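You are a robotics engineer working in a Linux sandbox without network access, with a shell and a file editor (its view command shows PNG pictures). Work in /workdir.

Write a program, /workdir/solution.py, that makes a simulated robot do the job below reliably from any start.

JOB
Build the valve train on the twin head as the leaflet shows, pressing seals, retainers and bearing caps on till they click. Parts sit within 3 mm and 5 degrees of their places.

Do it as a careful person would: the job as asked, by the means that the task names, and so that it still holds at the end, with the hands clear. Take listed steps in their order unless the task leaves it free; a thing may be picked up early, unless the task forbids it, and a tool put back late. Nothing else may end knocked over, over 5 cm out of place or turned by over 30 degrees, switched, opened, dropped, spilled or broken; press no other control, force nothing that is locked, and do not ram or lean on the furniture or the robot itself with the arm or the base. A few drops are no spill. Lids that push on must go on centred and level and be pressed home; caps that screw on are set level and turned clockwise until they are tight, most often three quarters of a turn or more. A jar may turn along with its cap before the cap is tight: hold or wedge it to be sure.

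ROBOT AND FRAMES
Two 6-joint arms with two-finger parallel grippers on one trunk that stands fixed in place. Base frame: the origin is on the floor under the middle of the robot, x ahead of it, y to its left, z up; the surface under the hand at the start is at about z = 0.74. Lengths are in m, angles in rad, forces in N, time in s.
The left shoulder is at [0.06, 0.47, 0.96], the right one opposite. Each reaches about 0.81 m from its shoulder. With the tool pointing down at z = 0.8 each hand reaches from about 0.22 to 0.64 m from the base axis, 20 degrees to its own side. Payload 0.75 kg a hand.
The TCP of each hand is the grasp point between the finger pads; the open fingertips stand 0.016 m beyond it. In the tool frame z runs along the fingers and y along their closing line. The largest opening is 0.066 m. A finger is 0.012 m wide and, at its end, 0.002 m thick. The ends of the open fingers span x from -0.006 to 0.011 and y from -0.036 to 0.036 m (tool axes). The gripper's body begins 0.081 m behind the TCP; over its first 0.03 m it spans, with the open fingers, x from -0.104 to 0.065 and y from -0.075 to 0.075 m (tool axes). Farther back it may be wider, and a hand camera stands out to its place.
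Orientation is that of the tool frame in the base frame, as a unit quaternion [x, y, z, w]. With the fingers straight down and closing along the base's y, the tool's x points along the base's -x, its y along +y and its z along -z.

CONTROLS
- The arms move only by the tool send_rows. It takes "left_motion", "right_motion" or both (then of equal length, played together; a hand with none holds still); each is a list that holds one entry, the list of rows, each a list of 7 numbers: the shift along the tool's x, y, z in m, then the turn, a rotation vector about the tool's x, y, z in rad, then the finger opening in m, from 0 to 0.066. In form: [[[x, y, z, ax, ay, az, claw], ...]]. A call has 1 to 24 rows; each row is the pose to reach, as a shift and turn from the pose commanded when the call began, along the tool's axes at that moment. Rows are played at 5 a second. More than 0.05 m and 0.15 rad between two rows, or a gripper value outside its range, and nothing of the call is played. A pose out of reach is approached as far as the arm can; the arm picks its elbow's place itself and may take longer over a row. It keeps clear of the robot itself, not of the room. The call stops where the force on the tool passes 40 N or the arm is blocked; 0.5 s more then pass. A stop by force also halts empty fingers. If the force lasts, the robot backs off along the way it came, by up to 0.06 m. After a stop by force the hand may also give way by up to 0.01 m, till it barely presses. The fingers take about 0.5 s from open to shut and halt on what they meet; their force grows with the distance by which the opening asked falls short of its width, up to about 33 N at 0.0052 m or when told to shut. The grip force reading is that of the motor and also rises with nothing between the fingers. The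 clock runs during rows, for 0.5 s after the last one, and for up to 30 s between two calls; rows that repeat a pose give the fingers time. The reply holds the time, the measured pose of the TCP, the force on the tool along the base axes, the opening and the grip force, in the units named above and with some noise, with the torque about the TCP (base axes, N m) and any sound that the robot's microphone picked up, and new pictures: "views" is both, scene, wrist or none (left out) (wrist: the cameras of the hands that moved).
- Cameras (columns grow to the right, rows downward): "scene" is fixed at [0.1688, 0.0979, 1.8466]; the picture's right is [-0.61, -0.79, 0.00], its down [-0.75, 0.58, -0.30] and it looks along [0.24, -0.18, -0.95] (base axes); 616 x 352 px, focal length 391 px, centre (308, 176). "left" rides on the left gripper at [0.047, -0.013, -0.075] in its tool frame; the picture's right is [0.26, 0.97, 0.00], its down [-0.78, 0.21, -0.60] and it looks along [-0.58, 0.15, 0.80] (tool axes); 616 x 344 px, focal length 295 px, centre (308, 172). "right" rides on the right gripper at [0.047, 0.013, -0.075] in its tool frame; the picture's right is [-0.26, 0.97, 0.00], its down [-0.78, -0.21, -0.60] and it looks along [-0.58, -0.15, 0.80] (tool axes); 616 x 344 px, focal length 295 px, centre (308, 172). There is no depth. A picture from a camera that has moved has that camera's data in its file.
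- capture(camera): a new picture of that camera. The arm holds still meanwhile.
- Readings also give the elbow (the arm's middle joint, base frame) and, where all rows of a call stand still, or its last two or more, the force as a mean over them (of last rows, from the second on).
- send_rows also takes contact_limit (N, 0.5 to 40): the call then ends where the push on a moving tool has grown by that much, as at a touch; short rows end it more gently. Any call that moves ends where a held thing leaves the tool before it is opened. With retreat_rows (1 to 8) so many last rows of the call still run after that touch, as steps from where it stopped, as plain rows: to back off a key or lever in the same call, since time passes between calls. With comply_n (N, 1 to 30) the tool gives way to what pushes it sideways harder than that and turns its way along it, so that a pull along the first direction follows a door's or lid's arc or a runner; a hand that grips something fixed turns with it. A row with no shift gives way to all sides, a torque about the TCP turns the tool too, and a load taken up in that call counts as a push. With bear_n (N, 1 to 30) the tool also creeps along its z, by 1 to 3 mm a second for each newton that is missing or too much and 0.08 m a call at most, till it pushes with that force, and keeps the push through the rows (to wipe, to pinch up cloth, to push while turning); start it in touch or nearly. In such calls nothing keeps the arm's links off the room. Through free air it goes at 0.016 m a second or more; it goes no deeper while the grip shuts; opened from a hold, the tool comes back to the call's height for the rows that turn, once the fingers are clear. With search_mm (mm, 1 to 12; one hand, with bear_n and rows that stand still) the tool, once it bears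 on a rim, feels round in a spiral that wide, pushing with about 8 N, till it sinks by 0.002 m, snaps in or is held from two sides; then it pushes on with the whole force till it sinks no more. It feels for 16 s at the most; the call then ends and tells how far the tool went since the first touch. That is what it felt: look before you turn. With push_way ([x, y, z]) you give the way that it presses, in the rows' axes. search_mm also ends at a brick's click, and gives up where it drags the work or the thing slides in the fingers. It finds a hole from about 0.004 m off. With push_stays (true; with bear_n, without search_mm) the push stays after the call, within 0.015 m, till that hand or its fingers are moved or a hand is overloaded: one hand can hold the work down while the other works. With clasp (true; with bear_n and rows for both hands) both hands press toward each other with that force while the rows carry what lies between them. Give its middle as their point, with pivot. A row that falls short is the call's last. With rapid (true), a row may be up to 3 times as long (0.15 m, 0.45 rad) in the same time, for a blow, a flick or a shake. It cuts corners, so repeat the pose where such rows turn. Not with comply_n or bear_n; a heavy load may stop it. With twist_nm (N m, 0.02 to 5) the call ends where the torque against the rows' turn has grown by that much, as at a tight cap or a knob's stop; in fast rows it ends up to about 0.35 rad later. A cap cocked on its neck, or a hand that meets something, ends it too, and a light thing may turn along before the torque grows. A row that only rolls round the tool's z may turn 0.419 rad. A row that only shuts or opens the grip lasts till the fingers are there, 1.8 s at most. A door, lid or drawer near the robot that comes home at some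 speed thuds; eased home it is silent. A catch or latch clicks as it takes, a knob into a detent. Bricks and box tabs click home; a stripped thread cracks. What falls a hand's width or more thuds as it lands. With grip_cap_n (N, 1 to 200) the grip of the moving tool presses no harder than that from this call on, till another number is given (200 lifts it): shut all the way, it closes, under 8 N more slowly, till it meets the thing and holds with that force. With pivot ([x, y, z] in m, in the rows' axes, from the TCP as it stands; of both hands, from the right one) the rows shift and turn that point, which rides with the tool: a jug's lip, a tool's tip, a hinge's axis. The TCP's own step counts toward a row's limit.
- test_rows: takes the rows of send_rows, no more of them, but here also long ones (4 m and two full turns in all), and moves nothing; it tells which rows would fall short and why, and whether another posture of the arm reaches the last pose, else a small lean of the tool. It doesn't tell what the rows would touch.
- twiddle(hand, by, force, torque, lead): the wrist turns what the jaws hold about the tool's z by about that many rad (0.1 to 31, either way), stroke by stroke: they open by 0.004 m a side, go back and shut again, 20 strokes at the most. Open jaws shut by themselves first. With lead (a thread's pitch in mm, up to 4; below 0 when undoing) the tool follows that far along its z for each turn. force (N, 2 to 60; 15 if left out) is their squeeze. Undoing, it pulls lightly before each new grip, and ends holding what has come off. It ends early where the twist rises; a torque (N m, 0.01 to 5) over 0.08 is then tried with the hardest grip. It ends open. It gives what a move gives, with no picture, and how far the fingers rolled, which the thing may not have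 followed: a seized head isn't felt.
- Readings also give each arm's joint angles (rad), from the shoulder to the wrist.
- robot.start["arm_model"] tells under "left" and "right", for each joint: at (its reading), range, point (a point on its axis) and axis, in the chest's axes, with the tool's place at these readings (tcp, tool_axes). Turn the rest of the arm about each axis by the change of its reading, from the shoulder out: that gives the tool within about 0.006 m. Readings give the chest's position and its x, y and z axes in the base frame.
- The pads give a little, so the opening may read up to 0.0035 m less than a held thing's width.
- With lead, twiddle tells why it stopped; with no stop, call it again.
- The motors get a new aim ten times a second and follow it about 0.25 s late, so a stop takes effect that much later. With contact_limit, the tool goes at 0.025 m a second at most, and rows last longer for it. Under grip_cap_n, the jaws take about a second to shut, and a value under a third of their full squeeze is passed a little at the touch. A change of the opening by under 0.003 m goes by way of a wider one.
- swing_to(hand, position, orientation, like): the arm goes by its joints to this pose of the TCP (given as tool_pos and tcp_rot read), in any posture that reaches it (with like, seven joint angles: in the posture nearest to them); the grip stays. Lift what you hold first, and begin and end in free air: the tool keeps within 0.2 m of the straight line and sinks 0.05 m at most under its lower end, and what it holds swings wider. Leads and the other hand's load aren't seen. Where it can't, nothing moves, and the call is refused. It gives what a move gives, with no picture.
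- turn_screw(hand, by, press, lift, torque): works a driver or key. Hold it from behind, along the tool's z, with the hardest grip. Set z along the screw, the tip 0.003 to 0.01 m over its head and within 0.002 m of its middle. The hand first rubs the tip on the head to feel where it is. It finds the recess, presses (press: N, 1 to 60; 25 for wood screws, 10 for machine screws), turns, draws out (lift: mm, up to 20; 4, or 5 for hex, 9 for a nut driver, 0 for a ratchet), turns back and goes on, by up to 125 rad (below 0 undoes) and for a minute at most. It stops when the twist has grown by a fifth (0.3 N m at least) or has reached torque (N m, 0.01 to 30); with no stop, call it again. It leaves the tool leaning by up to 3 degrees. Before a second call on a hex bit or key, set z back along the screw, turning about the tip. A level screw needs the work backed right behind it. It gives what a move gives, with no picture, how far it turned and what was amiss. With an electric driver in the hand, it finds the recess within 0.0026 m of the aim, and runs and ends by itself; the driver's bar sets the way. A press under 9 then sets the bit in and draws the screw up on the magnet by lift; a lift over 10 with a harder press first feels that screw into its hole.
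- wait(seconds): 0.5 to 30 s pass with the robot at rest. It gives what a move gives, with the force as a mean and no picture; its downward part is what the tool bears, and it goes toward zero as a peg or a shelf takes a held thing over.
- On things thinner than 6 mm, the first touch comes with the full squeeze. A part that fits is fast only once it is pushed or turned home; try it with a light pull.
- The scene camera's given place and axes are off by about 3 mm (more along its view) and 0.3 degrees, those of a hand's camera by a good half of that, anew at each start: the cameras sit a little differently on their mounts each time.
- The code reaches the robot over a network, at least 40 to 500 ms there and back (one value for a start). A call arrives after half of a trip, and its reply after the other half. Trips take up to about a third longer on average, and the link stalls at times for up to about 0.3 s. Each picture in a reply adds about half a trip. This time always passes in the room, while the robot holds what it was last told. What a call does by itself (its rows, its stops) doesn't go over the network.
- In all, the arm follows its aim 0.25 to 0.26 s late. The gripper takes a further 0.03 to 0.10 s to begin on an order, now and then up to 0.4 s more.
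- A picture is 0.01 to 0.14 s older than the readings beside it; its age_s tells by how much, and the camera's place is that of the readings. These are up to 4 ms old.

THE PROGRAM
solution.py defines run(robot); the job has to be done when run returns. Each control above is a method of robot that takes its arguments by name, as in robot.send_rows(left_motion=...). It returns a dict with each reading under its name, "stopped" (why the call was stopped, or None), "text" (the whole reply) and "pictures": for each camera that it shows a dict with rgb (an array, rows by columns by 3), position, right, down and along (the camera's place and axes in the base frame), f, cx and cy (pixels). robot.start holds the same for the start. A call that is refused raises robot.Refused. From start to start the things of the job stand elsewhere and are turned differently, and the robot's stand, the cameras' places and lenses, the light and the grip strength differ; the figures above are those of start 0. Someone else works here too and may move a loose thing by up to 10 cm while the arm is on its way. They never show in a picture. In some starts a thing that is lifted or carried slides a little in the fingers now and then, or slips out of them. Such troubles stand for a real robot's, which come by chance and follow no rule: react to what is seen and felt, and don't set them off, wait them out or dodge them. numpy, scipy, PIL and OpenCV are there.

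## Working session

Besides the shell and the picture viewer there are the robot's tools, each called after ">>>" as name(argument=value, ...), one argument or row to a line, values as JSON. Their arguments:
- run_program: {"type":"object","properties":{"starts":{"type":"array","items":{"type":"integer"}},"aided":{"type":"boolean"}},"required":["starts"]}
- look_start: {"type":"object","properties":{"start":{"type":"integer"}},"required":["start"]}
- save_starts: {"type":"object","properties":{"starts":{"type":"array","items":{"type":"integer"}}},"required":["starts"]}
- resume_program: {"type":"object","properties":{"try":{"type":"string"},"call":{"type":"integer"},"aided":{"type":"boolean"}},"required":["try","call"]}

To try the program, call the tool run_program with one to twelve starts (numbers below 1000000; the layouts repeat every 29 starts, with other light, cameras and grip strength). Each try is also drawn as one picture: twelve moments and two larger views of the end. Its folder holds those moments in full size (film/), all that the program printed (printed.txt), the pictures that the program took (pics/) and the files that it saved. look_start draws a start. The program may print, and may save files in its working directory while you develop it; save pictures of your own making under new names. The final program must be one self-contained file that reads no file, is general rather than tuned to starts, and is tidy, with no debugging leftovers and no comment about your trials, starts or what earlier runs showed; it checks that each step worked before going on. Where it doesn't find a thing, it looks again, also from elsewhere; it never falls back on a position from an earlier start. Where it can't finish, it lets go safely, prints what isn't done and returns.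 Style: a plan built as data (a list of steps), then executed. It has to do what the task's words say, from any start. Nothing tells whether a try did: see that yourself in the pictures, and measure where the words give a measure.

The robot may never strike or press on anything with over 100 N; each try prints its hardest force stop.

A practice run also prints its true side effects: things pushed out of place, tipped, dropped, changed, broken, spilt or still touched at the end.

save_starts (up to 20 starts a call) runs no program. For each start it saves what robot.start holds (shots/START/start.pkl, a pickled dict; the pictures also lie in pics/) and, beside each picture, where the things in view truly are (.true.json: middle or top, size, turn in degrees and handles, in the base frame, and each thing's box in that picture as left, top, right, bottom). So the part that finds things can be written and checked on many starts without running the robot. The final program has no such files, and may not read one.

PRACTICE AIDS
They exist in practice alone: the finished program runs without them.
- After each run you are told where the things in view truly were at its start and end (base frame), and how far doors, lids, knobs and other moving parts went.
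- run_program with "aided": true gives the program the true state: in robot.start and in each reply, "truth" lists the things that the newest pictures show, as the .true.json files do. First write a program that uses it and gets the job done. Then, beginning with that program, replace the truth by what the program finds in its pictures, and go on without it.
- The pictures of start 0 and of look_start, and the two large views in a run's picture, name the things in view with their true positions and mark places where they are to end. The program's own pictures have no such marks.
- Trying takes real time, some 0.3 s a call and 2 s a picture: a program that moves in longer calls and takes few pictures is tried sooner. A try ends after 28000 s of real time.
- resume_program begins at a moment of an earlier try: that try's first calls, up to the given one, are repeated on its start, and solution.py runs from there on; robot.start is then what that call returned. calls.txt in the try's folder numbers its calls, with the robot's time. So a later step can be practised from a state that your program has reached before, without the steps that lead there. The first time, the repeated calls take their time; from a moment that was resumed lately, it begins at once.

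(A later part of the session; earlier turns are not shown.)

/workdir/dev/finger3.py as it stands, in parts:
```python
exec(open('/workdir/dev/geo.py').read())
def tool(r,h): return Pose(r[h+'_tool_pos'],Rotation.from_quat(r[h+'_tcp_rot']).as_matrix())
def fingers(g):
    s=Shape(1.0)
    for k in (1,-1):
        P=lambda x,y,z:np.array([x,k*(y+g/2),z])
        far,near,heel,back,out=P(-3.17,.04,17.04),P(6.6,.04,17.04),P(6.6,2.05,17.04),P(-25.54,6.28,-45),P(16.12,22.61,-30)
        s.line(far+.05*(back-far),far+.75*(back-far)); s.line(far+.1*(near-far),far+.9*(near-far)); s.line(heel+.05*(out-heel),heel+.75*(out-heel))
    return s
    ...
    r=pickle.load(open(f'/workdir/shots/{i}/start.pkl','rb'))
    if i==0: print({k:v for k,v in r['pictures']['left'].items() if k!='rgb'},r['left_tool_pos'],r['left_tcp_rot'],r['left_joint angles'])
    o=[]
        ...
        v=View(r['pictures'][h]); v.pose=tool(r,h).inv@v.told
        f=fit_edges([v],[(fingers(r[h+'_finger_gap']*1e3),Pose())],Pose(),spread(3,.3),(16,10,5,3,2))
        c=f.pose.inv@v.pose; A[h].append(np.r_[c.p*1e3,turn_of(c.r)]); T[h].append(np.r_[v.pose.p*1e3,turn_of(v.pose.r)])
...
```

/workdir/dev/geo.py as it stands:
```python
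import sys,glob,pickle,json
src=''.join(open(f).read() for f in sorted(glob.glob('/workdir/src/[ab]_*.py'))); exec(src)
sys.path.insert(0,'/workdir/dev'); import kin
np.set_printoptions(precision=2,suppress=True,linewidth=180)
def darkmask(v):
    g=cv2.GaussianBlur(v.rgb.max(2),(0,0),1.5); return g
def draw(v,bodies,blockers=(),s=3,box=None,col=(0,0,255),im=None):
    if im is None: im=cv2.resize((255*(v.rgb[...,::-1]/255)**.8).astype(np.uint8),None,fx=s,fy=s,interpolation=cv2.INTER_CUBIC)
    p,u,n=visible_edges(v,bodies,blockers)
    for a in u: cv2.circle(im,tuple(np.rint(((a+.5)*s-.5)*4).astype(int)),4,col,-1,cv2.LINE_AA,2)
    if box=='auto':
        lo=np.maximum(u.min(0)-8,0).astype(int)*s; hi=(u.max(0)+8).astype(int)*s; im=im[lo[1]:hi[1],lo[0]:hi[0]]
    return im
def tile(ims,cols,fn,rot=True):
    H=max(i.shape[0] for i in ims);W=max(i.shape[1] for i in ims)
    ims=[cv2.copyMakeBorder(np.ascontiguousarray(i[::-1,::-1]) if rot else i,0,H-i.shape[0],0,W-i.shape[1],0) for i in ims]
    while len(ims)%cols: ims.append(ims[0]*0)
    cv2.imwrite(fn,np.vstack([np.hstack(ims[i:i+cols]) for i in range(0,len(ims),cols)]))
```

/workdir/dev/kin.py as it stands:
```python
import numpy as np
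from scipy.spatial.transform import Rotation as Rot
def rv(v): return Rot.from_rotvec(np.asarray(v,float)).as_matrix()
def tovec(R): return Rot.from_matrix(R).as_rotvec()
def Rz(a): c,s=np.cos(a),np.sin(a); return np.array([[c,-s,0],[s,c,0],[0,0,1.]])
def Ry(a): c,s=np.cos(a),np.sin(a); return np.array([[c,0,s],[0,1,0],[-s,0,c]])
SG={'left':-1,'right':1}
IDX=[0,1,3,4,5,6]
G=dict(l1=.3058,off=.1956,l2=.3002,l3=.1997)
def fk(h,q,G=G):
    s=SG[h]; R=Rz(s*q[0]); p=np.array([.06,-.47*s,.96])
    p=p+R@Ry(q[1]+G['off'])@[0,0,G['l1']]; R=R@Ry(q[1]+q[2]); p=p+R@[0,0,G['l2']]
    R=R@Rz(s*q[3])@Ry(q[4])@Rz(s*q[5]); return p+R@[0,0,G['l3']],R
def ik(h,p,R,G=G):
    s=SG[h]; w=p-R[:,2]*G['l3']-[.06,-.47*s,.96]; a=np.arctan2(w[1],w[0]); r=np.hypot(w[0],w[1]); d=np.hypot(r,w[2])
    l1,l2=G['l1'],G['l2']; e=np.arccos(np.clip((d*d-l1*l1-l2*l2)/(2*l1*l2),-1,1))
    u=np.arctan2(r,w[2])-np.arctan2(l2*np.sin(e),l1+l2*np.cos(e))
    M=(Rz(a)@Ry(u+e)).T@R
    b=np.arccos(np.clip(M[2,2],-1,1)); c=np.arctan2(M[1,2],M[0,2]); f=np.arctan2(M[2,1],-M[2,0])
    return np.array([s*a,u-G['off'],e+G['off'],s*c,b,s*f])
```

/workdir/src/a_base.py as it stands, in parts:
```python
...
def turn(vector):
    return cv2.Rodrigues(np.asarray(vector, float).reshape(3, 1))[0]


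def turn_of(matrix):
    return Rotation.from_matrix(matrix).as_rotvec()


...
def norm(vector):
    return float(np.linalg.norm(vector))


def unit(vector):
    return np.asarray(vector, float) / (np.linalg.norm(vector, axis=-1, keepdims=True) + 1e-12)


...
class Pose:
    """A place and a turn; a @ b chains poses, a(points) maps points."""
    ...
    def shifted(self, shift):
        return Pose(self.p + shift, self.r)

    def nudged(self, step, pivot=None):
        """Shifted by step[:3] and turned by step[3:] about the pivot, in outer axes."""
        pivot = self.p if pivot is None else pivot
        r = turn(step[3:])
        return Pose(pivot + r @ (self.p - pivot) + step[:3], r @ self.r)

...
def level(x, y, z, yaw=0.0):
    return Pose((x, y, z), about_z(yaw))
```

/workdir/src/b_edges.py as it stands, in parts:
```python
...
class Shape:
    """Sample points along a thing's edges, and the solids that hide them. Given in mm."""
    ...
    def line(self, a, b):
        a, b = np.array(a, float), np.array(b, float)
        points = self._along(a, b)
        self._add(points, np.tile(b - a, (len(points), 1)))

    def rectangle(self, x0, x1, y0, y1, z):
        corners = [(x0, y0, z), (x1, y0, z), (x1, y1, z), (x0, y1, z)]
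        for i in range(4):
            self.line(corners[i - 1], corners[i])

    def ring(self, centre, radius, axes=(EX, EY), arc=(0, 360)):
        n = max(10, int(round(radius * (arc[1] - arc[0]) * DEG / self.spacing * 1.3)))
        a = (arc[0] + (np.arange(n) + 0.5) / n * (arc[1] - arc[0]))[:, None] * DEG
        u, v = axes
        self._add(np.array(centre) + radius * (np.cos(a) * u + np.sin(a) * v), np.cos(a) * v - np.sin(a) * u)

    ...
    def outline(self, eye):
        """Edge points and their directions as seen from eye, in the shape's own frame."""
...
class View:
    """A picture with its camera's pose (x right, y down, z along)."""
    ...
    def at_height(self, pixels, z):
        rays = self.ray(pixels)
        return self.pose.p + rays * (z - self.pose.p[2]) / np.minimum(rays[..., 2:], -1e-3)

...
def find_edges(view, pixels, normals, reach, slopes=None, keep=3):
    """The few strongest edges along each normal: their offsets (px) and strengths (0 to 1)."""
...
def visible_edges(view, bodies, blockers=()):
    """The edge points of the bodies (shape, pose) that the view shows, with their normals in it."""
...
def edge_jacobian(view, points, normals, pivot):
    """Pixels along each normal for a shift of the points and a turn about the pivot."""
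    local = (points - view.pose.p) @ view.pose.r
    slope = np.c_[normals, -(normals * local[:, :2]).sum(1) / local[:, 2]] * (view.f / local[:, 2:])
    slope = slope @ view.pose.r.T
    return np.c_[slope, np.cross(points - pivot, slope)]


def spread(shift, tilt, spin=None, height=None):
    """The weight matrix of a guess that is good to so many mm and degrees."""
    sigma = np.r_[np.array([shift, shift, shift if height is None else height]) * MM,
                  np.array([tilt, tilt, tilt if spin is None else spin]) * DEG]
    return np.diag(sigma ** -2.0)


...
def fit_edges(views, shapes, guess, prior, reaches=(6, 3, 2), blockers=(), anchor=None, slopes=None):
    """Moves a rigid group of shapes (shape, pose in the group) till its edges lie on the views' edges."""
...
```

View /workdir/v/a.png

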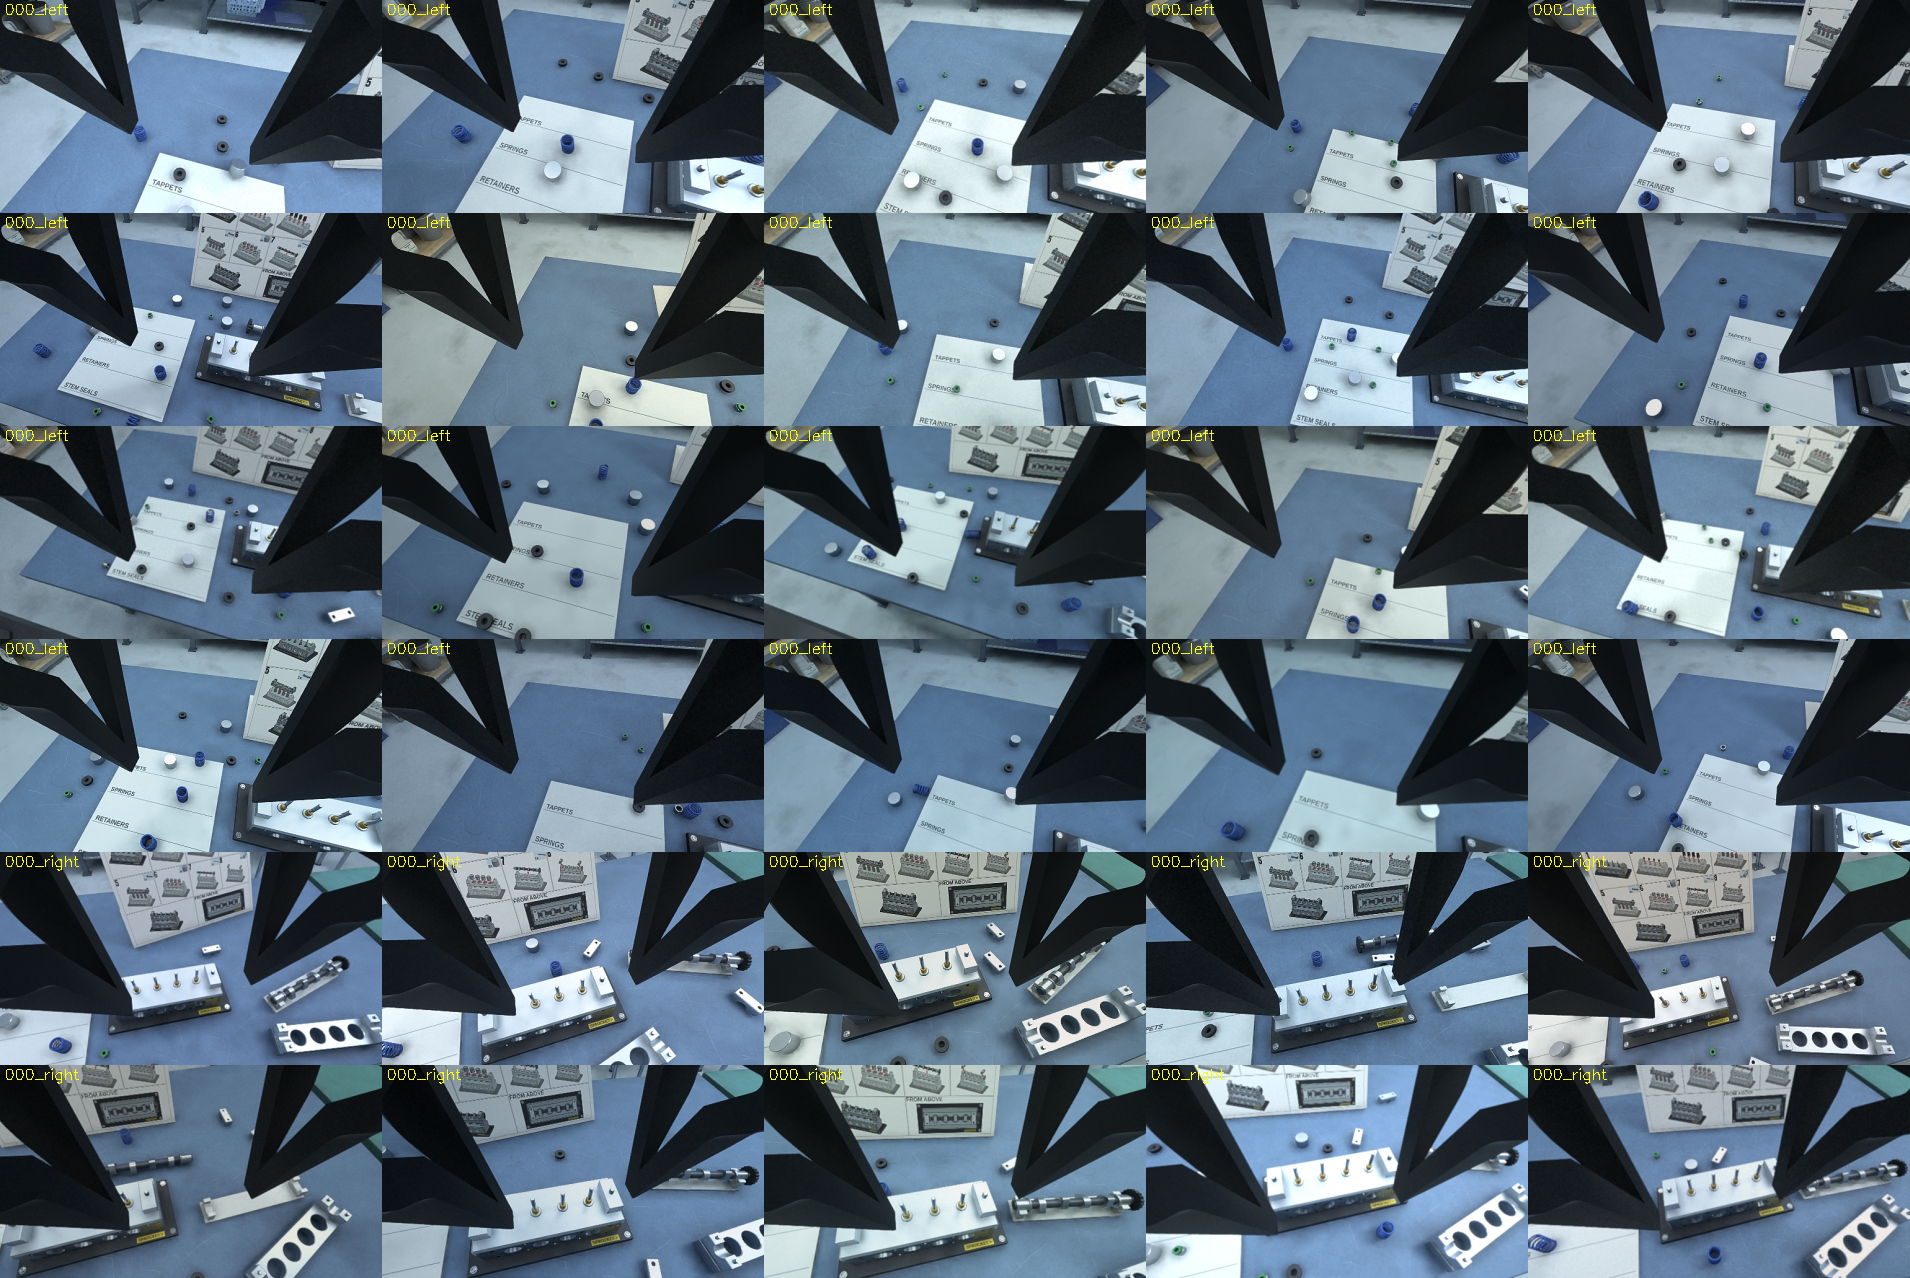

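```bash
cd /workdir; cat > src/b_hand.py <<'EOF'


# ---------------------------------------------------------------- the gripper as its camera sees it

OPEN = 66 * MM
TIP = 16.3 * MM
# Corners of a finger in the tool frame (mm), y counted outward from its half of the opening.
FAR_TIP, NEAR_TIP, HEEL = (-1.4, 0, 16.3), (8.35, 0, 16.3), (8.35, 2, 16.3)
FAR_ROOT, NEAR_ROOT = (-23.8, 6.3, -45.8), (17.9, 22.6, -30.8)
FINGER_HULLS = (
    [FAR_TIP, NEAR_TIP, HEEL, (-28, 7.5, -58), (-28, 30, -58), (20.5, 28.5, -44), (18, 6, -44)],
    [(21 + 10.3 * math.cos(a), y, -52.5 + 10.3 * math.sin(a)) for a in np.arange(16) * math.pi / 8 for y in (9.5, 25)]
    + [(-28, 9.5, -58), (-28, 30, -58), (28, 30, -62), (-28, 9.5, -85), (-28, 40, -85)])


def on_finger(corners, side, gap):
    return (np.array(corners, float) + (0, gap / MM / 2, 0)) * (1, side, 1)


def finger_edges(gap):
    shape = Shape(1.0)
    for side in (1, -1):
        for a, b, end in ((FAR_TIP, FAR_ROOT, 0.75), (FAR_TIP, NEAR_TIP, 0.9), (HEEL, NEAR_ROOT, 0.75)):
            a, b = on_finger([a, b], side, gap)
            shape.line(a + 0.07 * (b - a), a + end * (b - a))
    return shape


def cover_fingers(view, mount, gap):
    """Marks the pixels that the fingers hide."""
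    for side in (1, -1):
        for hull in FINGER_HULLS:
            local = mount.inv(on_finger(hull, side, gap) * MM)
            pixels = local[:, :2] / np.maximum(local[:, 2:], 4 * MM) * view.f + view.centre
            cv2.fillConvexPoly(view.covered, cv2.convexHull(np.rint(pixels).astype(np.int32)), 1)
    view.covered = cv2.dilate(view.covered, np.ones((5, 5), np.uint8))


def tool_pose(reply, hand):
    return Pose(reply[hand + "_tool_pos"], Rotation.from_quat(reply[hand + "_tcp_rot"]).as_matrix())


def find_mount(reply, hand):
    """The camera's pose in the tool frame, set right by where it sees the fingers."""
    view = View(reply["pictures"][hand])
    view.pose = tool_pose(reply, hand).inv @ view.told
    edges = finger_edges(reply[hand + "_finger_gap"])
    fit = fit_edges([view], [(edges, Pose())], Pose(), spread(2, 0.15), (16, 10, 5, 3, 2))
    return fit.pose.inv @ view.pose if fit.share > 0.5 else view.pose
EOF
cat >> dev/geo.py <<'EOF'

def load(run,tags=None):
    """[(tag,hand,view,reply)] with calibrated mounts and finger masks"""
    L=pickle.load(open(f'/workdir/runs/{run}/log.pkl','rb')); M={h:find_mount(L[0][1],h) for h in HANDS}; out=[]
    for e in L:
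        t,r=e[:2]
        for h in HANDS:
            if h in r.get('pictures',{}) and h+'_tool_pos' in r and (tags is None or t in tags):
                v=View(r['pictures'][h]); v.mount=M[h]; v.tool=tool_pose(r,h); v.pose=v.told=v.tool@M[h]; cover_fingers(v,M[h],r[h+'_finger_gap']); v.hand=h; v.reply=r; v.tag=t; out.append(v)
    return out
def refine(make,P,free,obs,reaches=(4,3,2,2),prior=3.0):
    """make(P)->[(shape,pose)]; obs=[[view,pose]] ; refines P[free] and the poses"""
    P=dict(P); P0=dict(P)
    def pts(P,v,pose):
        o=[s.outline((pose@p).inv(v.pose.p)) for s,p in make(P)]
        return np.vstack([(pose@p)(a[0]) for a,(s,p) in zip(o,make(P))])
    for reach in reaches:
        B=make(P); Bd=[make({**P,k:P[k]+1e-4}) for k in free]; J=[];O=[];W=[]; n=len(free)
        for i,(v,pose) in enumerate(obs):
            get=lambda B:np.vstack([(pose@p)(s.outline((pose@p).inv(v.pose.p))[0]) for s,p in B])
            allp=get(B); p,u,nr=visible_edges(v,[(s,pose@q) for s,q in B])
            from scipy.spatial import cKDTree
            idx=cKDTree(allp).query(p)[1]; j=edge_jacobian(v,p,nr,pose.p); row=np.zeros((len(p),n+6*len(obs))); row[:,n+6*i:n+6*i+6]=j
            for k,b in enumerate(Bd):
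                q=get(b)
                if len(q)==len(allp): row[:,k]=((q[idx]-p)/1e-4*j[:,:3]).sum(1)
            o,w=find_edges(v,u,nr,reach); J.append(row);O.append(o);W.append(w)
        J,O,W=map(np.vstack,(J,O,W)); pr=np.diag([prior**-2]*n+([.02**-2]*3+[.1**-2]*3)*len(obs)); x=np.zeros(J.shape[1]); d=np.r_[[P[k]-P0[k] for k in free],np.zeros(6*len(obs))]
        for sc in np.geomspace(.7*reach,.5,6):
            m=O-(J@x)[:,None]; w=W*np.exp(-.5*(m/sc)**2); w/=(w.sum(1,keepdims=True)+.15)*max(sc,.8)**2
            H=J.T@(J*w.sum(1)[:,None]); x+=np.linalg.solve(H+pr,J.T@(w*m).sum(1)-pr@(x+d))
        for k,a in zip(free,x): P[k]+=a
        for i,o in enumerate(obs): o[1]=o[1].nudged(x[n+6*i:n+6*i+6])
    sd=np.sqrt(np.diag(np.linalg.inv(H+pr)))
    print(' '.join(f'{k}={P[k]:.2f}({s:.2f})' for k,s in zip(free,sd)),'hit',(abs(m).min(1)<.7).mean().round(2))
    return P
def pnp(v,P,uv):
    K=np.array([[v.f,0,v.centre[0]],[0,v.f,v.centre[1]],[0,0,1]]); uv=np.array([615,343])-np.array(uv,float)
    ok,r,t=cv2.solvePnP(np.array(P,float)*MM,uv,K,None,flags=cv2.SOLVEPNP_SQPNP); return v.pose@Pose(t.ravel(),turn(r))
def truth(r,name): return [t for t in r['truth'] if name in t['name']]
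EOF
cat > dev/m_housing.py <<'EOF'
exec(open('/workdir/dev/geo.py').read())
V=load('007_start0',['look']); print(len(V)); print(truth(V[0].reply,'housing'),truth(V[0].reply,'camsh'),truth(V[0].reply,'cap'))
def housing(P):
    g=type('g',(),P); s=Shape(2)
    s.box(-g.L,g.L,-g.W,g.W,0,g.H,'tbu')
    for i in range(4): s.ring(((i-1.5)*g.pitch,0,g.H),g.R)
    for k in (1,-1):
        s.box(k*g.a,k*g.b,-g.W,g.W,g.H,g.T-g.c)
        for j in (1,-1):
            s.box(k*g.a,k*g.b,j*g.c,j*g.W,g.H,g.T,'t'); s.rod((k*g.px,j*g.py,g.T),(k*g.px,j*g.py,g.pt),g.pr,'sb')
            for x in (g.a,g.b): s.line((k*x,j*g.W,g.H),(k*x,j*g.W,g.T))
    return [(s,Pose())]
P=dict(L=111,W=26,H=20,pitch=42,R=15.5,a=88,b=108,T=42,c=9.5,px=98,py=18,pt=48,pr=2.4)
obs=[]
z=lambda u,w,x0,y0,s=3,o=0:((u-o+.5)/s-.5+x0,(w+.5)/s-.5+y0)
m=lambda u,w:((u+.5)/1.5-.5,(w+.5)/1.5-.5)
B=[(-63,0,20),(-21,0,20),(21,0,20),(63,0,20),(-98,18,47),(-98,-18,47),(98,-18,47),(98,18,47)]
obs.append([V[0],pnp(V[0],B,[m(*a) for a in [(436,225),(452,276),(470,338),(493,412),(449,155),(394,166),(477,487),(563,463)]])])
obs.append([V[1],pnp(V[1],B,[m(a-924,b) for a,b in [(1371,208),(1374,266),(1379,335),(1384,413),(1398,138),(1341,139),(1351,493),(1435,486)]])])
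obs.append([V[2],pnp(V[2],B[:7],[z(*a,150,40) for a in [(305,470),(421,476),(538,484),(656,491),(205,377),(177,467),(783,505)]])])
obs.append([V[4],pnp(V[4],[B[i] for i in (1,2,3,4,6,7)],[z(*a,150,20,o=990) for a in [(1472,872),(1592,805),(1704,745),(1184,943),(1862,735),(1793,628)]])])
P=refine(housing,P,[k for k in P if k not in('W',)],obs,(6,4,3,2,2))
for v,p in obs: print(p.p*1e3,turn_of(p.r)/DEG)
tile([draw(v,[(s,p@q) for s,q in housing(P)],s=3,box='auto') for v,p in obs[:3]],3,'/workdir/v/a.png')
EOF
python dev/m_housing.py
```

```text
12Traceback (most recent call last):
  File "/workdir/dev/m_housing.py", line 2, in <module>
    V=load('007_start0',['look']); print(len(V)); print(truth(V[0].reply,'housing'),truth(V[0].reply,'camsh'),truth(V[0].reply,'cap'))
                                                        ~~~~~^^^^^^^^^^^^^^^^^^^^^^
  File "<string>", line 58, in truth
KeyError: 'truth'
```

View /workdir/v/a.png

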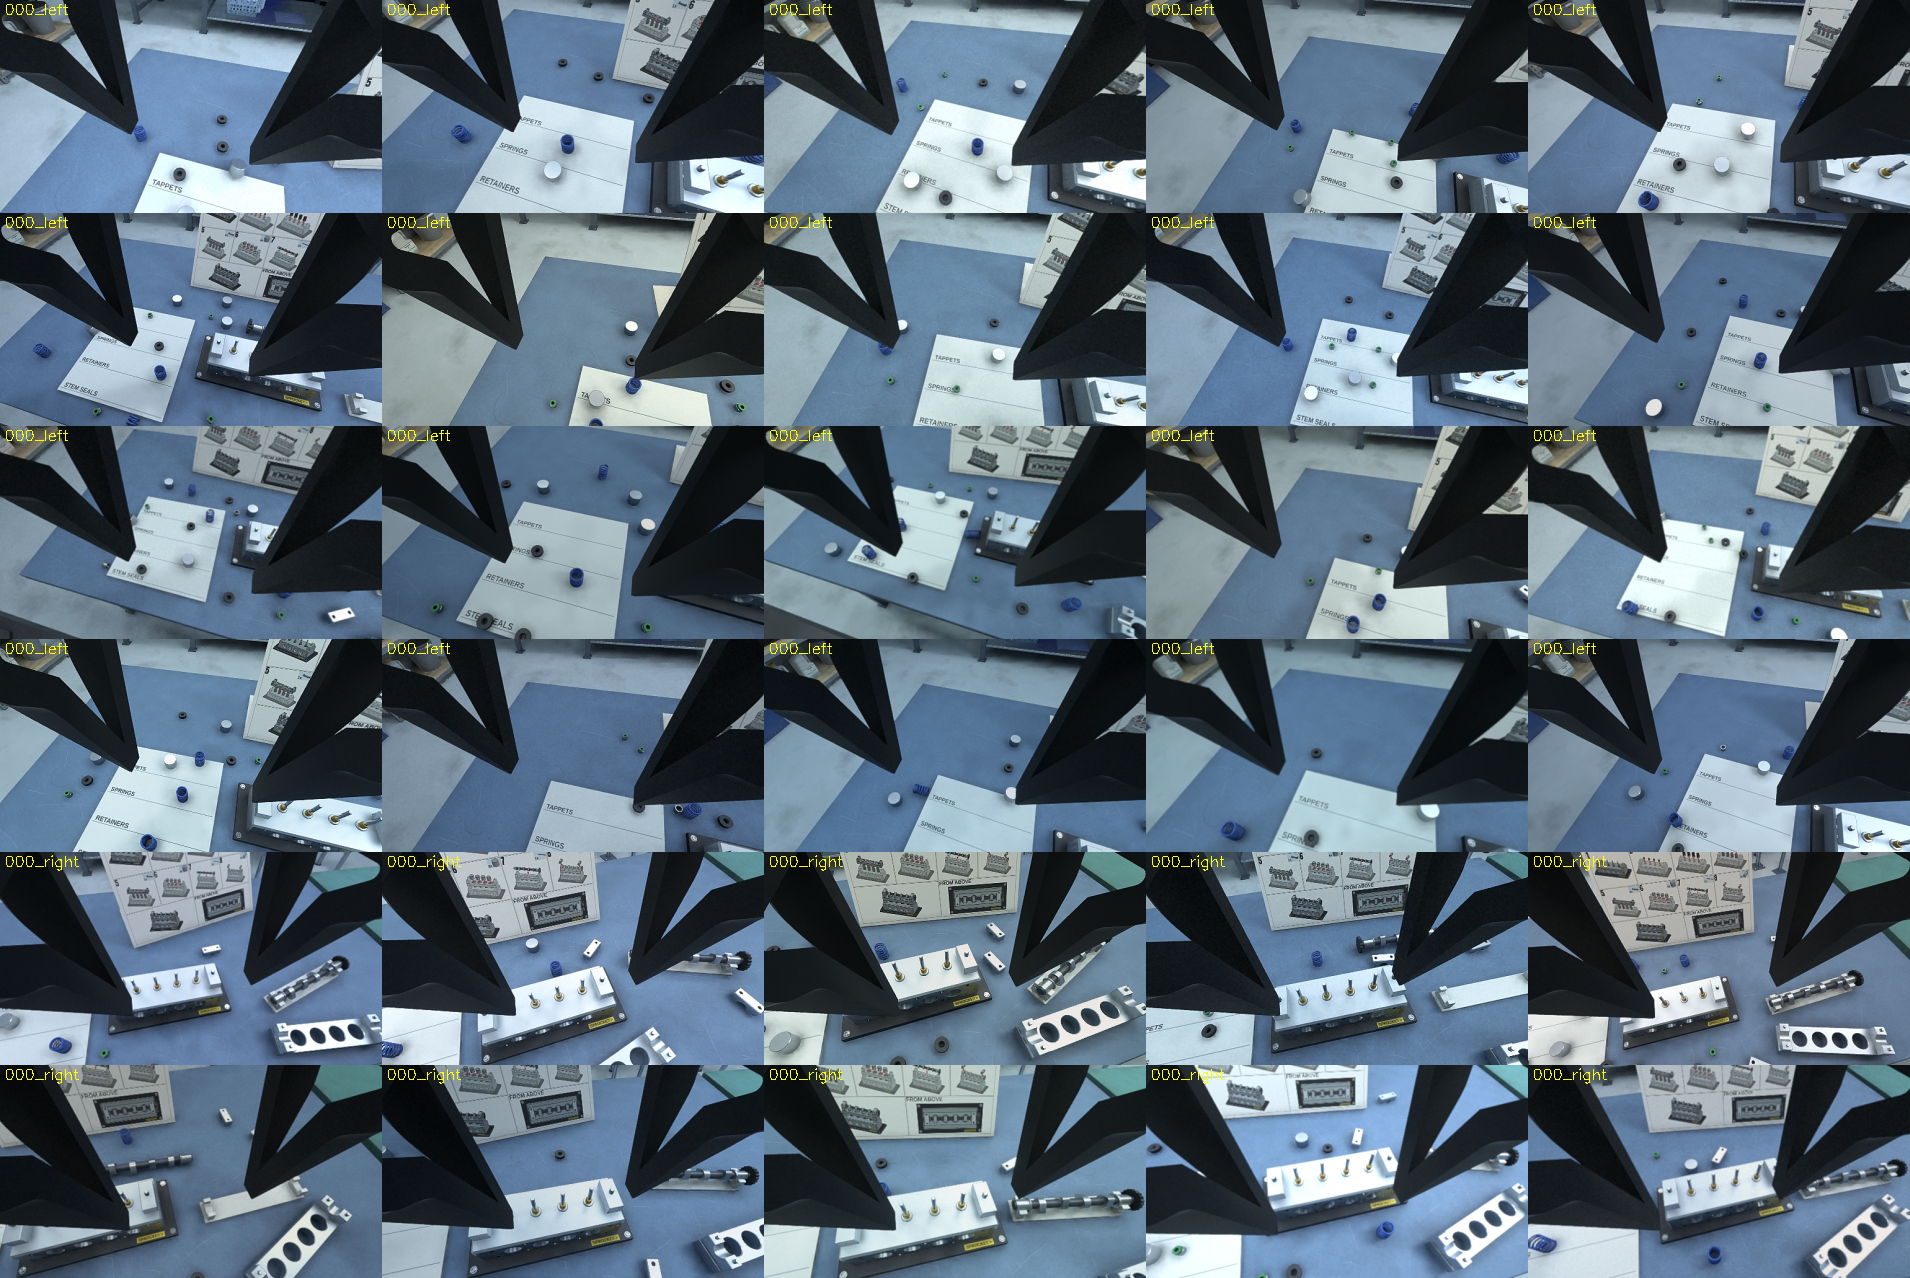

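```bash
cd /workdir; sed -i 's/; print(truth(V\[0\].*$//' dev/m_housing.py; python dev/m_housing.py; python - <<'EOF'
import json
for c in ('scene','right'):
    d=json.load(open(f'/workdir/shots/0/pics/000_{c}.true.json'))
    d=d if isinstance(d,list) else d.get('things',d)
    for t in d:
        if any(k in str(t) for k in('hous','cam','cap')): print(t)
EOF
```

```text
12
L=113.31(0.23) H=21.53(0.35) pitch=43.10(0.08) R=16.18(0.04) a=90.89(0.16) b=110.27(0.19) T=43.38(0.42) c=10.38(0.07) px=100.88(0.19) py=18.67(0.10) pt=51.31(0.46) pr=2.55(0.07) hit 0.9
[ 337.32 -332.83  730.77] [ -0.42  -1.01 -90.2 ]
[ 339.54 -339.33  731.91] [-0.68  0.36 89.82]
[ 344.1  -336.74  729.83] [ -0.4   -1.17 -90.37]
[ 339.05 -339.25  730.64] [ -0.11  -0.13 -90.31]
{'name': 'cam housing', 'centre': [0.339, -0.334, 0.764], 'size': [0.222, 0.052, 0.048], 'yaw': -91.0, 'tilt': 0, 'foot_top_z': [0.74, 0.788], 'box': [354, 153, 413, 190]}
{'name': 'camshaft', 'centre': [0.445, -0.361, 0.77], 'size': [0.234, 0.042, 0.042], 'yaw': -102.0, 'tilt': 4, 'foot_top_z': [0.748, 0.792], 'box': [373, 106, 411, 125]}
{'name': 'cam housing', 'centre': [0.339, -0.334, 0.764], 'size': [0.222, 0.052, 0.048], 'yaw': -91.0, 'tilt': 0, 'foot_top_z': [0.74, 0.788], 'box': [30, 30, 238, 130]}
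{'name': 'camshaft', 'centre': [0.445, -0.361, 0.77], 'size': [0.234, 0.042, 0.042], 'yaw': -102.0, 'tilt': 4, 'foot_top_z': [0.748, 0.792], 'box': [67, 152, 251, 185]}
```

```bash
cd /workdir; sed -i "s/if k not in('W',)/if k not in('pitch','pt')/; s/s.box(-g.L,g.L,-g.W,g.W,0,g.H,'tbu')/s.box(-g.L,g.L,-g.W,g.W,g.z0,g.H,'tbu')/; s/P=dict(L=111/P=dict(z0=0,L=111/" dev/m_housing.py; python dev/m_housing.py; cat dev/ba0.py | head -30
```

```text
12
z0=-2.20(0.44) L=110.44(0.21) W=25.32(0.05) H=18.89(0.26) R=15.76(0.03) a=88.58(0.11) b=107.46(0.14) T=40.21(0.27) c=10.10(0.08) px=98.32(0.13) py=18.04(0.10) pr=2.50(0.07) hit 0.9
[ 336.59 -336.1   739.21] [ -0.38  -1.09 -90.2 ]
[ 339.97 -336.78  740.88] [-0.72  0.28 89.82]
[ 339.85 -336.97  739.61] [ -0.31  -1.17 -90.34]
[ 339.15 -338.13  741.04] [  0.11  -0.21 -90.29]
import sys; sys.path.insert(0,'dev')
from kin import *
import json
from scipy.optimize import least_squares
np.set_printoptions(precision=1,suppress=True,linewidth=170)
def cam(f):
    P=json.load(open(f)); return np.array(P['position']),np.array([P['right'],P['down'],P['along']]).T,P['f']
V={'013':((110,40,0),dict(s0=(461,555),s1=(570,360),s2=(657,201),s3=(727,80),r0=(494,686),r1=(586,508),r2=(660,358),r3=(720,237),dL=(369,810),dR=(771,52),pLfo=(180,853),pLfi=(263,720),pLni=(568,815),pLno=(506,962),pRfi=(654,88),pRfo=(684,39),pRno=(880,84),pRni=(860,140),kLf=(138,878),kLn=(606,1033),kRf=(640,93),kRn=(920,163),bLf=(127,1027),bRn=(945,277),bLn=(650,1205),qLf=(66,1060),qRn=(974,268))),
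'010':((230,50,1000),dict(s0=(1368,269),s1=(1510,204),s2=(1637,141),s3=(1754,88),r0=(1355,380),r1=(1481,313),r2=(1598,253),r3=(1704,197),dL=(1239,372),dR=(1820,87),pLfo=(1146,345),pLfi=(1227,311),pLni=(1337,450),pLno=(1254,493),pRfi=(1724,76),pRfo=(1771,53),pRno=(1898,149),pRni=(1843,181),kLf=(1119,359),kLn=(1285,583),kRn=(1908,229),bLf=(1069,459),bLn=(1253,734),bRn=(1897,341),qLf=(1033,454),qLn=(1246,783),T=(1043,260),S=(1737,620))),
'015':((170,100,0),dict(s0=(543,240),s1=(741,181),s2=(902,133),s3=(1037,92),r0=(515,425),r1=(694,357),r2=(842,298),r3=(969,250),dL=(339,377),dR=(1103,122),pLfo=(208,345),pLfi=(331,308),pLni=(482,510),pLno=(344,564),kLn=(384,722),bLf=(99,538),qLf=(46,532),S=(1085,838)))}
g=dict(pitch=40,tip=100,ring=62,dx=100,dz=90,pi=88,po=111,py=26,pz=82,kx=113,ky=35,kz=60,bx=125,by=50,bz=12,qx=135,qy=60,qz=10,hx=470,hy=-50,yaw=-90)
def pt(n,g):
    if n=='T': return np.array([.592,.05,.764])
    if n=='S': return np.array([.375,-.041,.775])
    sx=-1 if 'L' in n else 1; sy=1 if 'f' in n else -1
    if n[0]=='s': p=[(int(n[1])-1.5)*g['pitch'],0,g['tip']]
    elif n[0]=='r': p=[(int(n[1])-1.5)*g['pitch'],0,g['ring']]
    elif n[0]=='d': p=[sx*g['dx'],0,g['dz']]
    elif n[0]=='p': p=[sx*g['p'+n[3]],sy*g['py'],g['pz']]
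    else: p=[sx*g[n[0]+'x'],sy*g[n[0]+'y'],g[n[0]+'z']]
    return (Rz(np.radians(g['yaw']))@p+[g['hx'],g['hy'],740])/1e3
def res(x):
    G=dict(zip(g,x)); o=[]
    for i,(k,((x0,y0,off),P)) in enumerate(V.items()):
        c,R,f=cam(f'runs/006_start11/pics/{k}_left.json'); d=x[len(g)+6*i:][:6]
        for n,(u,v) in P.items():
            w=(pt(n,G)-c-d[:3]/1e3)@(rv(np.radians(d[3:]))@R); o+=list(w[:2]/w[2]*f+[308,172]-[616-x0-(u-off+.5)/4,344-y0-(v+.5)/4])
        o+=list(d[:3]/15)
    return np.array(o)
r=least_squares(res,np.r_[list(g.values()),np.zeros(18)],loss='soft_l1'); print({k:round(float(v),1) for k,v in zip(g,r.x)}); print(r.x[len(g):].reshape(3,6), r.fun.std())
```

View /workdir/v/a.png

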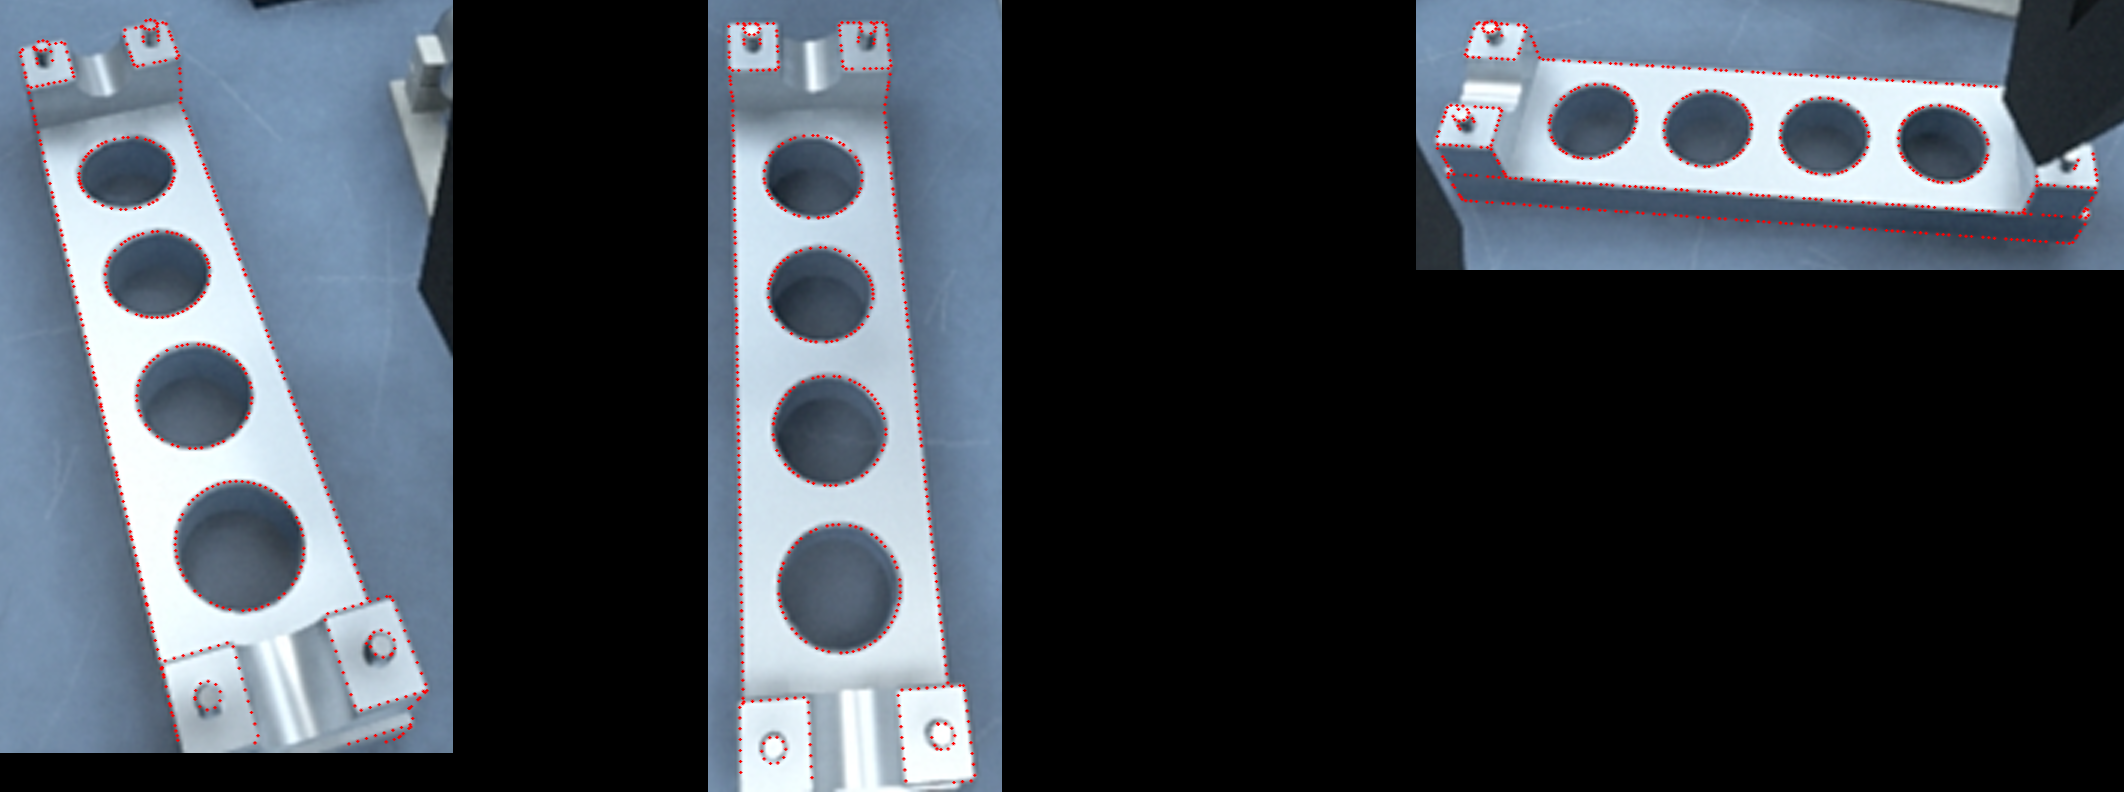

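```bash
cd /workdir; cat > dev/m_head.py <<'EOF'
exec(open('/workdir/dev/geo.py').read())
import itertools
def head(P):
    g=type('g',(),P); s=Shape(2.5)
    s.box(-g.qx,g.qx,-g.qy,g.qy,g.q0,g.qz,'tb')
    s.box(-g.kx,g.kx,-g.ky,g.ky,g.qz,g.kz,'t'); s.box(-g.cx,g.cx,-g.cy,g.cy,g.qz,g.cz,'tu')
    s.rectangle(g.lx0,g.lx1,g.ly0,g.ly1,g.qz)
    for k in (1,-1):
        s.box(k*g.pi,k*g.po,-g.py,g.py,g.kz,g.pz,'tu'); s.rod((k*g.dx,0,g.pz),(k*g.dx,0,g.dz-2),g.dr,'sa'); s.ring((k*g.dx,0,g.dz),g.dt)
        for j in (1,-1): s.ring((k*g.bx,j*g.by,g.bz),g.br)
    s.spacing=1.5
    for i in range(4):
        x=(i-1.5)*42
        s.rod((x,0,g.gz),(x,0,g.tip),g.sr,'sb'); s.rod((x,0,g.rz),(x,0,g.gz),g.gr,'sab'); s.rod((x,0,g.kz),(x,0,g.rz),g.rr,'b')
    return [(s,Pose())]
P=dict(qx=134.2,qy=59.2,q0=2,qz=12,kx=110,ky=38,kz=63,cx=113,cy=41,cz=60,pi=87,po=109,py=25,pz=82.5,dx=98,dz=92,dr=4,dt=2.7,bx=125.9,by=51,bz=14,br=5.5,tip=106.5,sr=3,gz=74,gr=5,rz=65,rr=8.5,lx0=60,lx1=110,ly0=-56,ly1=-45)
def brass(v):
    im=cv2.GaussianBlur(v.rgb,(0,0),.8); r,g,b=np.moveaxis(im,2,0)
    m=((r-b)>.22*(r+b)+6)&(v.covered==0)&(r>g*1.02)
    n,lab,st,c=cv2.connectedComponentsWithStats(m.astype(np.uint8))
    return [c[i] for i in range(1,n) if 4<=st[i,4]<500]
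def find(v,P):
    B=[v.at_height(c,.74+.07) for c in brass(v)]; B=[b for b in B if .3<b[0]<.65 and abs(b[1])<.3]; best=None; seen=[]
    for a,b in itertools.permutations(B,2):
        d=b-a
        if .034<norm(d)<.05 and d[1]<-.02:
            for i in range(3):
                g=level(*((a+b)/2-unit(d)*(i-1)*.042)[:2],.74,math.atan2(d[1],d[0]))
                if any(norm(g.p-s)<.015 for s in seen): continue
                seen.append(g.p)
                k=norm(d)/.042; c=g((0,0,.07)); g=g.shifted((c-v.pose.p)*(1/k-1))
                f=fit_edges([v],head(P),g,spread(15,4),(10,7,5,3,2))
                if best is None or f.share>best.share: best=f
    return best
if __name__=='__main__':
    obs=[]
    for run in ['007_start0','006_start11','006_start6','006_start9','006_start23']:
        for v in load(run,['look','head']):
            f=find(v,P)
            if f and f.share>.4: obs.append([v,f.pose]); v.run=run
            print(run[4:],v.hand[0],None if f is None else (round(f.share,2),int(f.count)),end='; ')
    pickle.dump(obs,open('/tmp/headobs.pkl','wb'))
    tile([draw(v,[(s,p@q) for s,q in head(P)],s=3,box='auto') for v,p in obs[:2]],2,'/workdir/v/a.png')
EOF
time python dev/m_head.py
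```

```text
start0 r None; start0 r None; start0 r None; start0 r None; start0 r None; start0 r None; start0 r None; start0 r None; start0 r (np.float64(0.68), 602); start0 r (np.float64(0.58), 628); start0 r (np.float64(0.61), 642); start0 r (np.float64(0.59), 559); start11 l (np.float64(0.59), 670); start11 l None; start11 l (np.float64(0.59), 684); start11 l (np.float64(0.59), 575); start11 l (np.float64(0.66), 672); start11 l None; start11 r (np.float64(0.63), 656); start11 r (np.float64(0.64), 501); start11 r (np.float64(0.61), 458); start11 r (np.float64(0.62), 506); start11 r (np.float64(0.65), 677); start11 r (np.float64(0.58), 538); start6 l (np.float64(0.65), 602); start6 l (np.float64(0.6), 441); start6 l (np.float64(0.68), 623); start6 l (np.float64(0.6), 475); start6 l (np.float64(0.65), 627); start6 l (np.float64(0.6), 541); start6 r (np.float64(0.63), 508); start6 r (np.float64(0.66), 382); start6 r (np.float64(0.63), 608); start6 r (np.float64(0.55), 309); start6 r (np.float64(0.66), 517); start6 r (np.float64(0.6), 429); start9 l None; start9 l None; start9 l (np.float64(0.62), 674); start9 l (np.float64(0.63), 603); start9 l (np.float64(0.68), 612); start9 l None; start9 r (np.float64(0.57), 625); start9 r (np.float64(0.54), 479); start9 r (np.float64(0.56), 345); start9 r (np.float64(0.47), 364); start9 r (np.float64(0.57), 606); start9 r (np.float64(0.49), 487); start23 l (np.float64(0.55), 529); start23 l None; start23 l (np.float64(0.51), 571); start23 l (np.float64(0.55), 519); start23 l (np.float64(0.6), 568); start23 l None; start23 r (np.float64(0.63), 626); start23 r (np.float64(0.58), 465); start23 r (np.float64(0.61), 472); start23 r (np.float64(0.61), 499); start23 r (np.float64(0.63), 666); start23 r (np.float64(0.56), 529); 
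real	0m15.373s
user	0m11.431s
sys	0m1.835s
```

```bash
cd /workdir; cat > dev/m_head2.py <<'EOF'
__name__='x'; exec(open('/workdir/dev/m_head.py').read())
obs=pickle.load(open('/tmp/headobs.pkl','rb')) if 0 else None
EOF
cat >> dev/m_head.py <<'EOF'
    sub=obs[:4]+obs[4::3]
    P=refine(head,P,[k for k in P if k!='tip'],sub,(5,4,3,2,2))
    for o in obs: f=fit_edges([o[0]],head(P),o[1],spread(15,4),(4,3,2,2)); o[1]=f.pose
    P=refine(head,P,[k for k in P if k!='tip'],obs[::2],(2,2))
    for o in obs: f=fit_edges([o[0]],head(P),o[1],spread(15,4),(2,2)); o[1]=f.pose; o.append(f)
    pickle.dump((P,[(v.run,v.hand,v.tool,v.mount,p,f.weight,f.share) for v,p,f in obs]),open('/workdir/dev/headobs.pkl','wb'))
    print('z',np.mean([p.p[2] for v,p,f in obs]),np.mean([f.share for v,p,f in obs]))
    tile([draw(v,[(s,p@q) for s,q in head(P)],s=3,box='auto') for v,p,f in obs[:2]],2,'/workdir/v/a.png')
EOF
sed -i 's/^            print(run\[4:\].*$//; s/^    pickle.dump(obs,.*$//' dev/m_head.py; time python dev/m_head.py
```

```text
qx=134.77(0.08) qy=59.39(0.04) q0=0.32(0.18) qz=11.97(0.13) kx=109.97(0.06) ky=39.21(0.02) kz=62.15(0.08) cx=112.75(0.06) cy=41.80(0.03) cz=58.13(0.09) pi=86.42(0.04) po=109.35(0.05) py=25.35(0.03) pz=81.60(0.07) dx=98.05(0.05) dz=90.75(0.10) dr=3.68(0.04) dt=2.48(0.05) bx=125.83(0.09) by=50.93(0.07) bz=12.39(0.15) br=5.57(0.05) sr=2.62(0.02) gz=73.68(0.09) gr=4.55(0.02) rz=63.53(0.08) rr=8.97(0.02) lx0=59.70(0.12) lx1=110.28(0.16) ly0=-56.63(0.07) ly1=-46.94(0.07) hit 0.74
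qx=134.74(0.07) qy=59.56(0.04) q0=0.18(0.16) qz=12.06(0.11) kx=110.03(0.05) ky=39.25(0.02) kz=61.96(0.07) cx=112.88(0.05) cy=41.92(0.02) cz=58.17(0.08) pi=86.42(0.04) po=109.40(0.05) py=25.33(0.03) pz=81.39(0.06) dx=98.06(0.05) dz=90.67(0.09) dr=3.67(0.03) dt=2.48(0.05) bx=125.97(0.07) by=51.05(0.06) bz=12.21(0.13) br=5.53(0.03) sr=2.64(0.01) gz=73.48(0.08) gr=4.50(0.02) rz=63.33(0.07) rr=9.04(0.02) lx0=59.66(0.12) lx1=110.22(0.13) ly0=-56.85(0.06) ly1=-47.12(0.06) hit 0.73
z 0.738764574524041 0.7580015475712857
real	0m30.965s
user	0m22.565s
sys	0m0.911s
```

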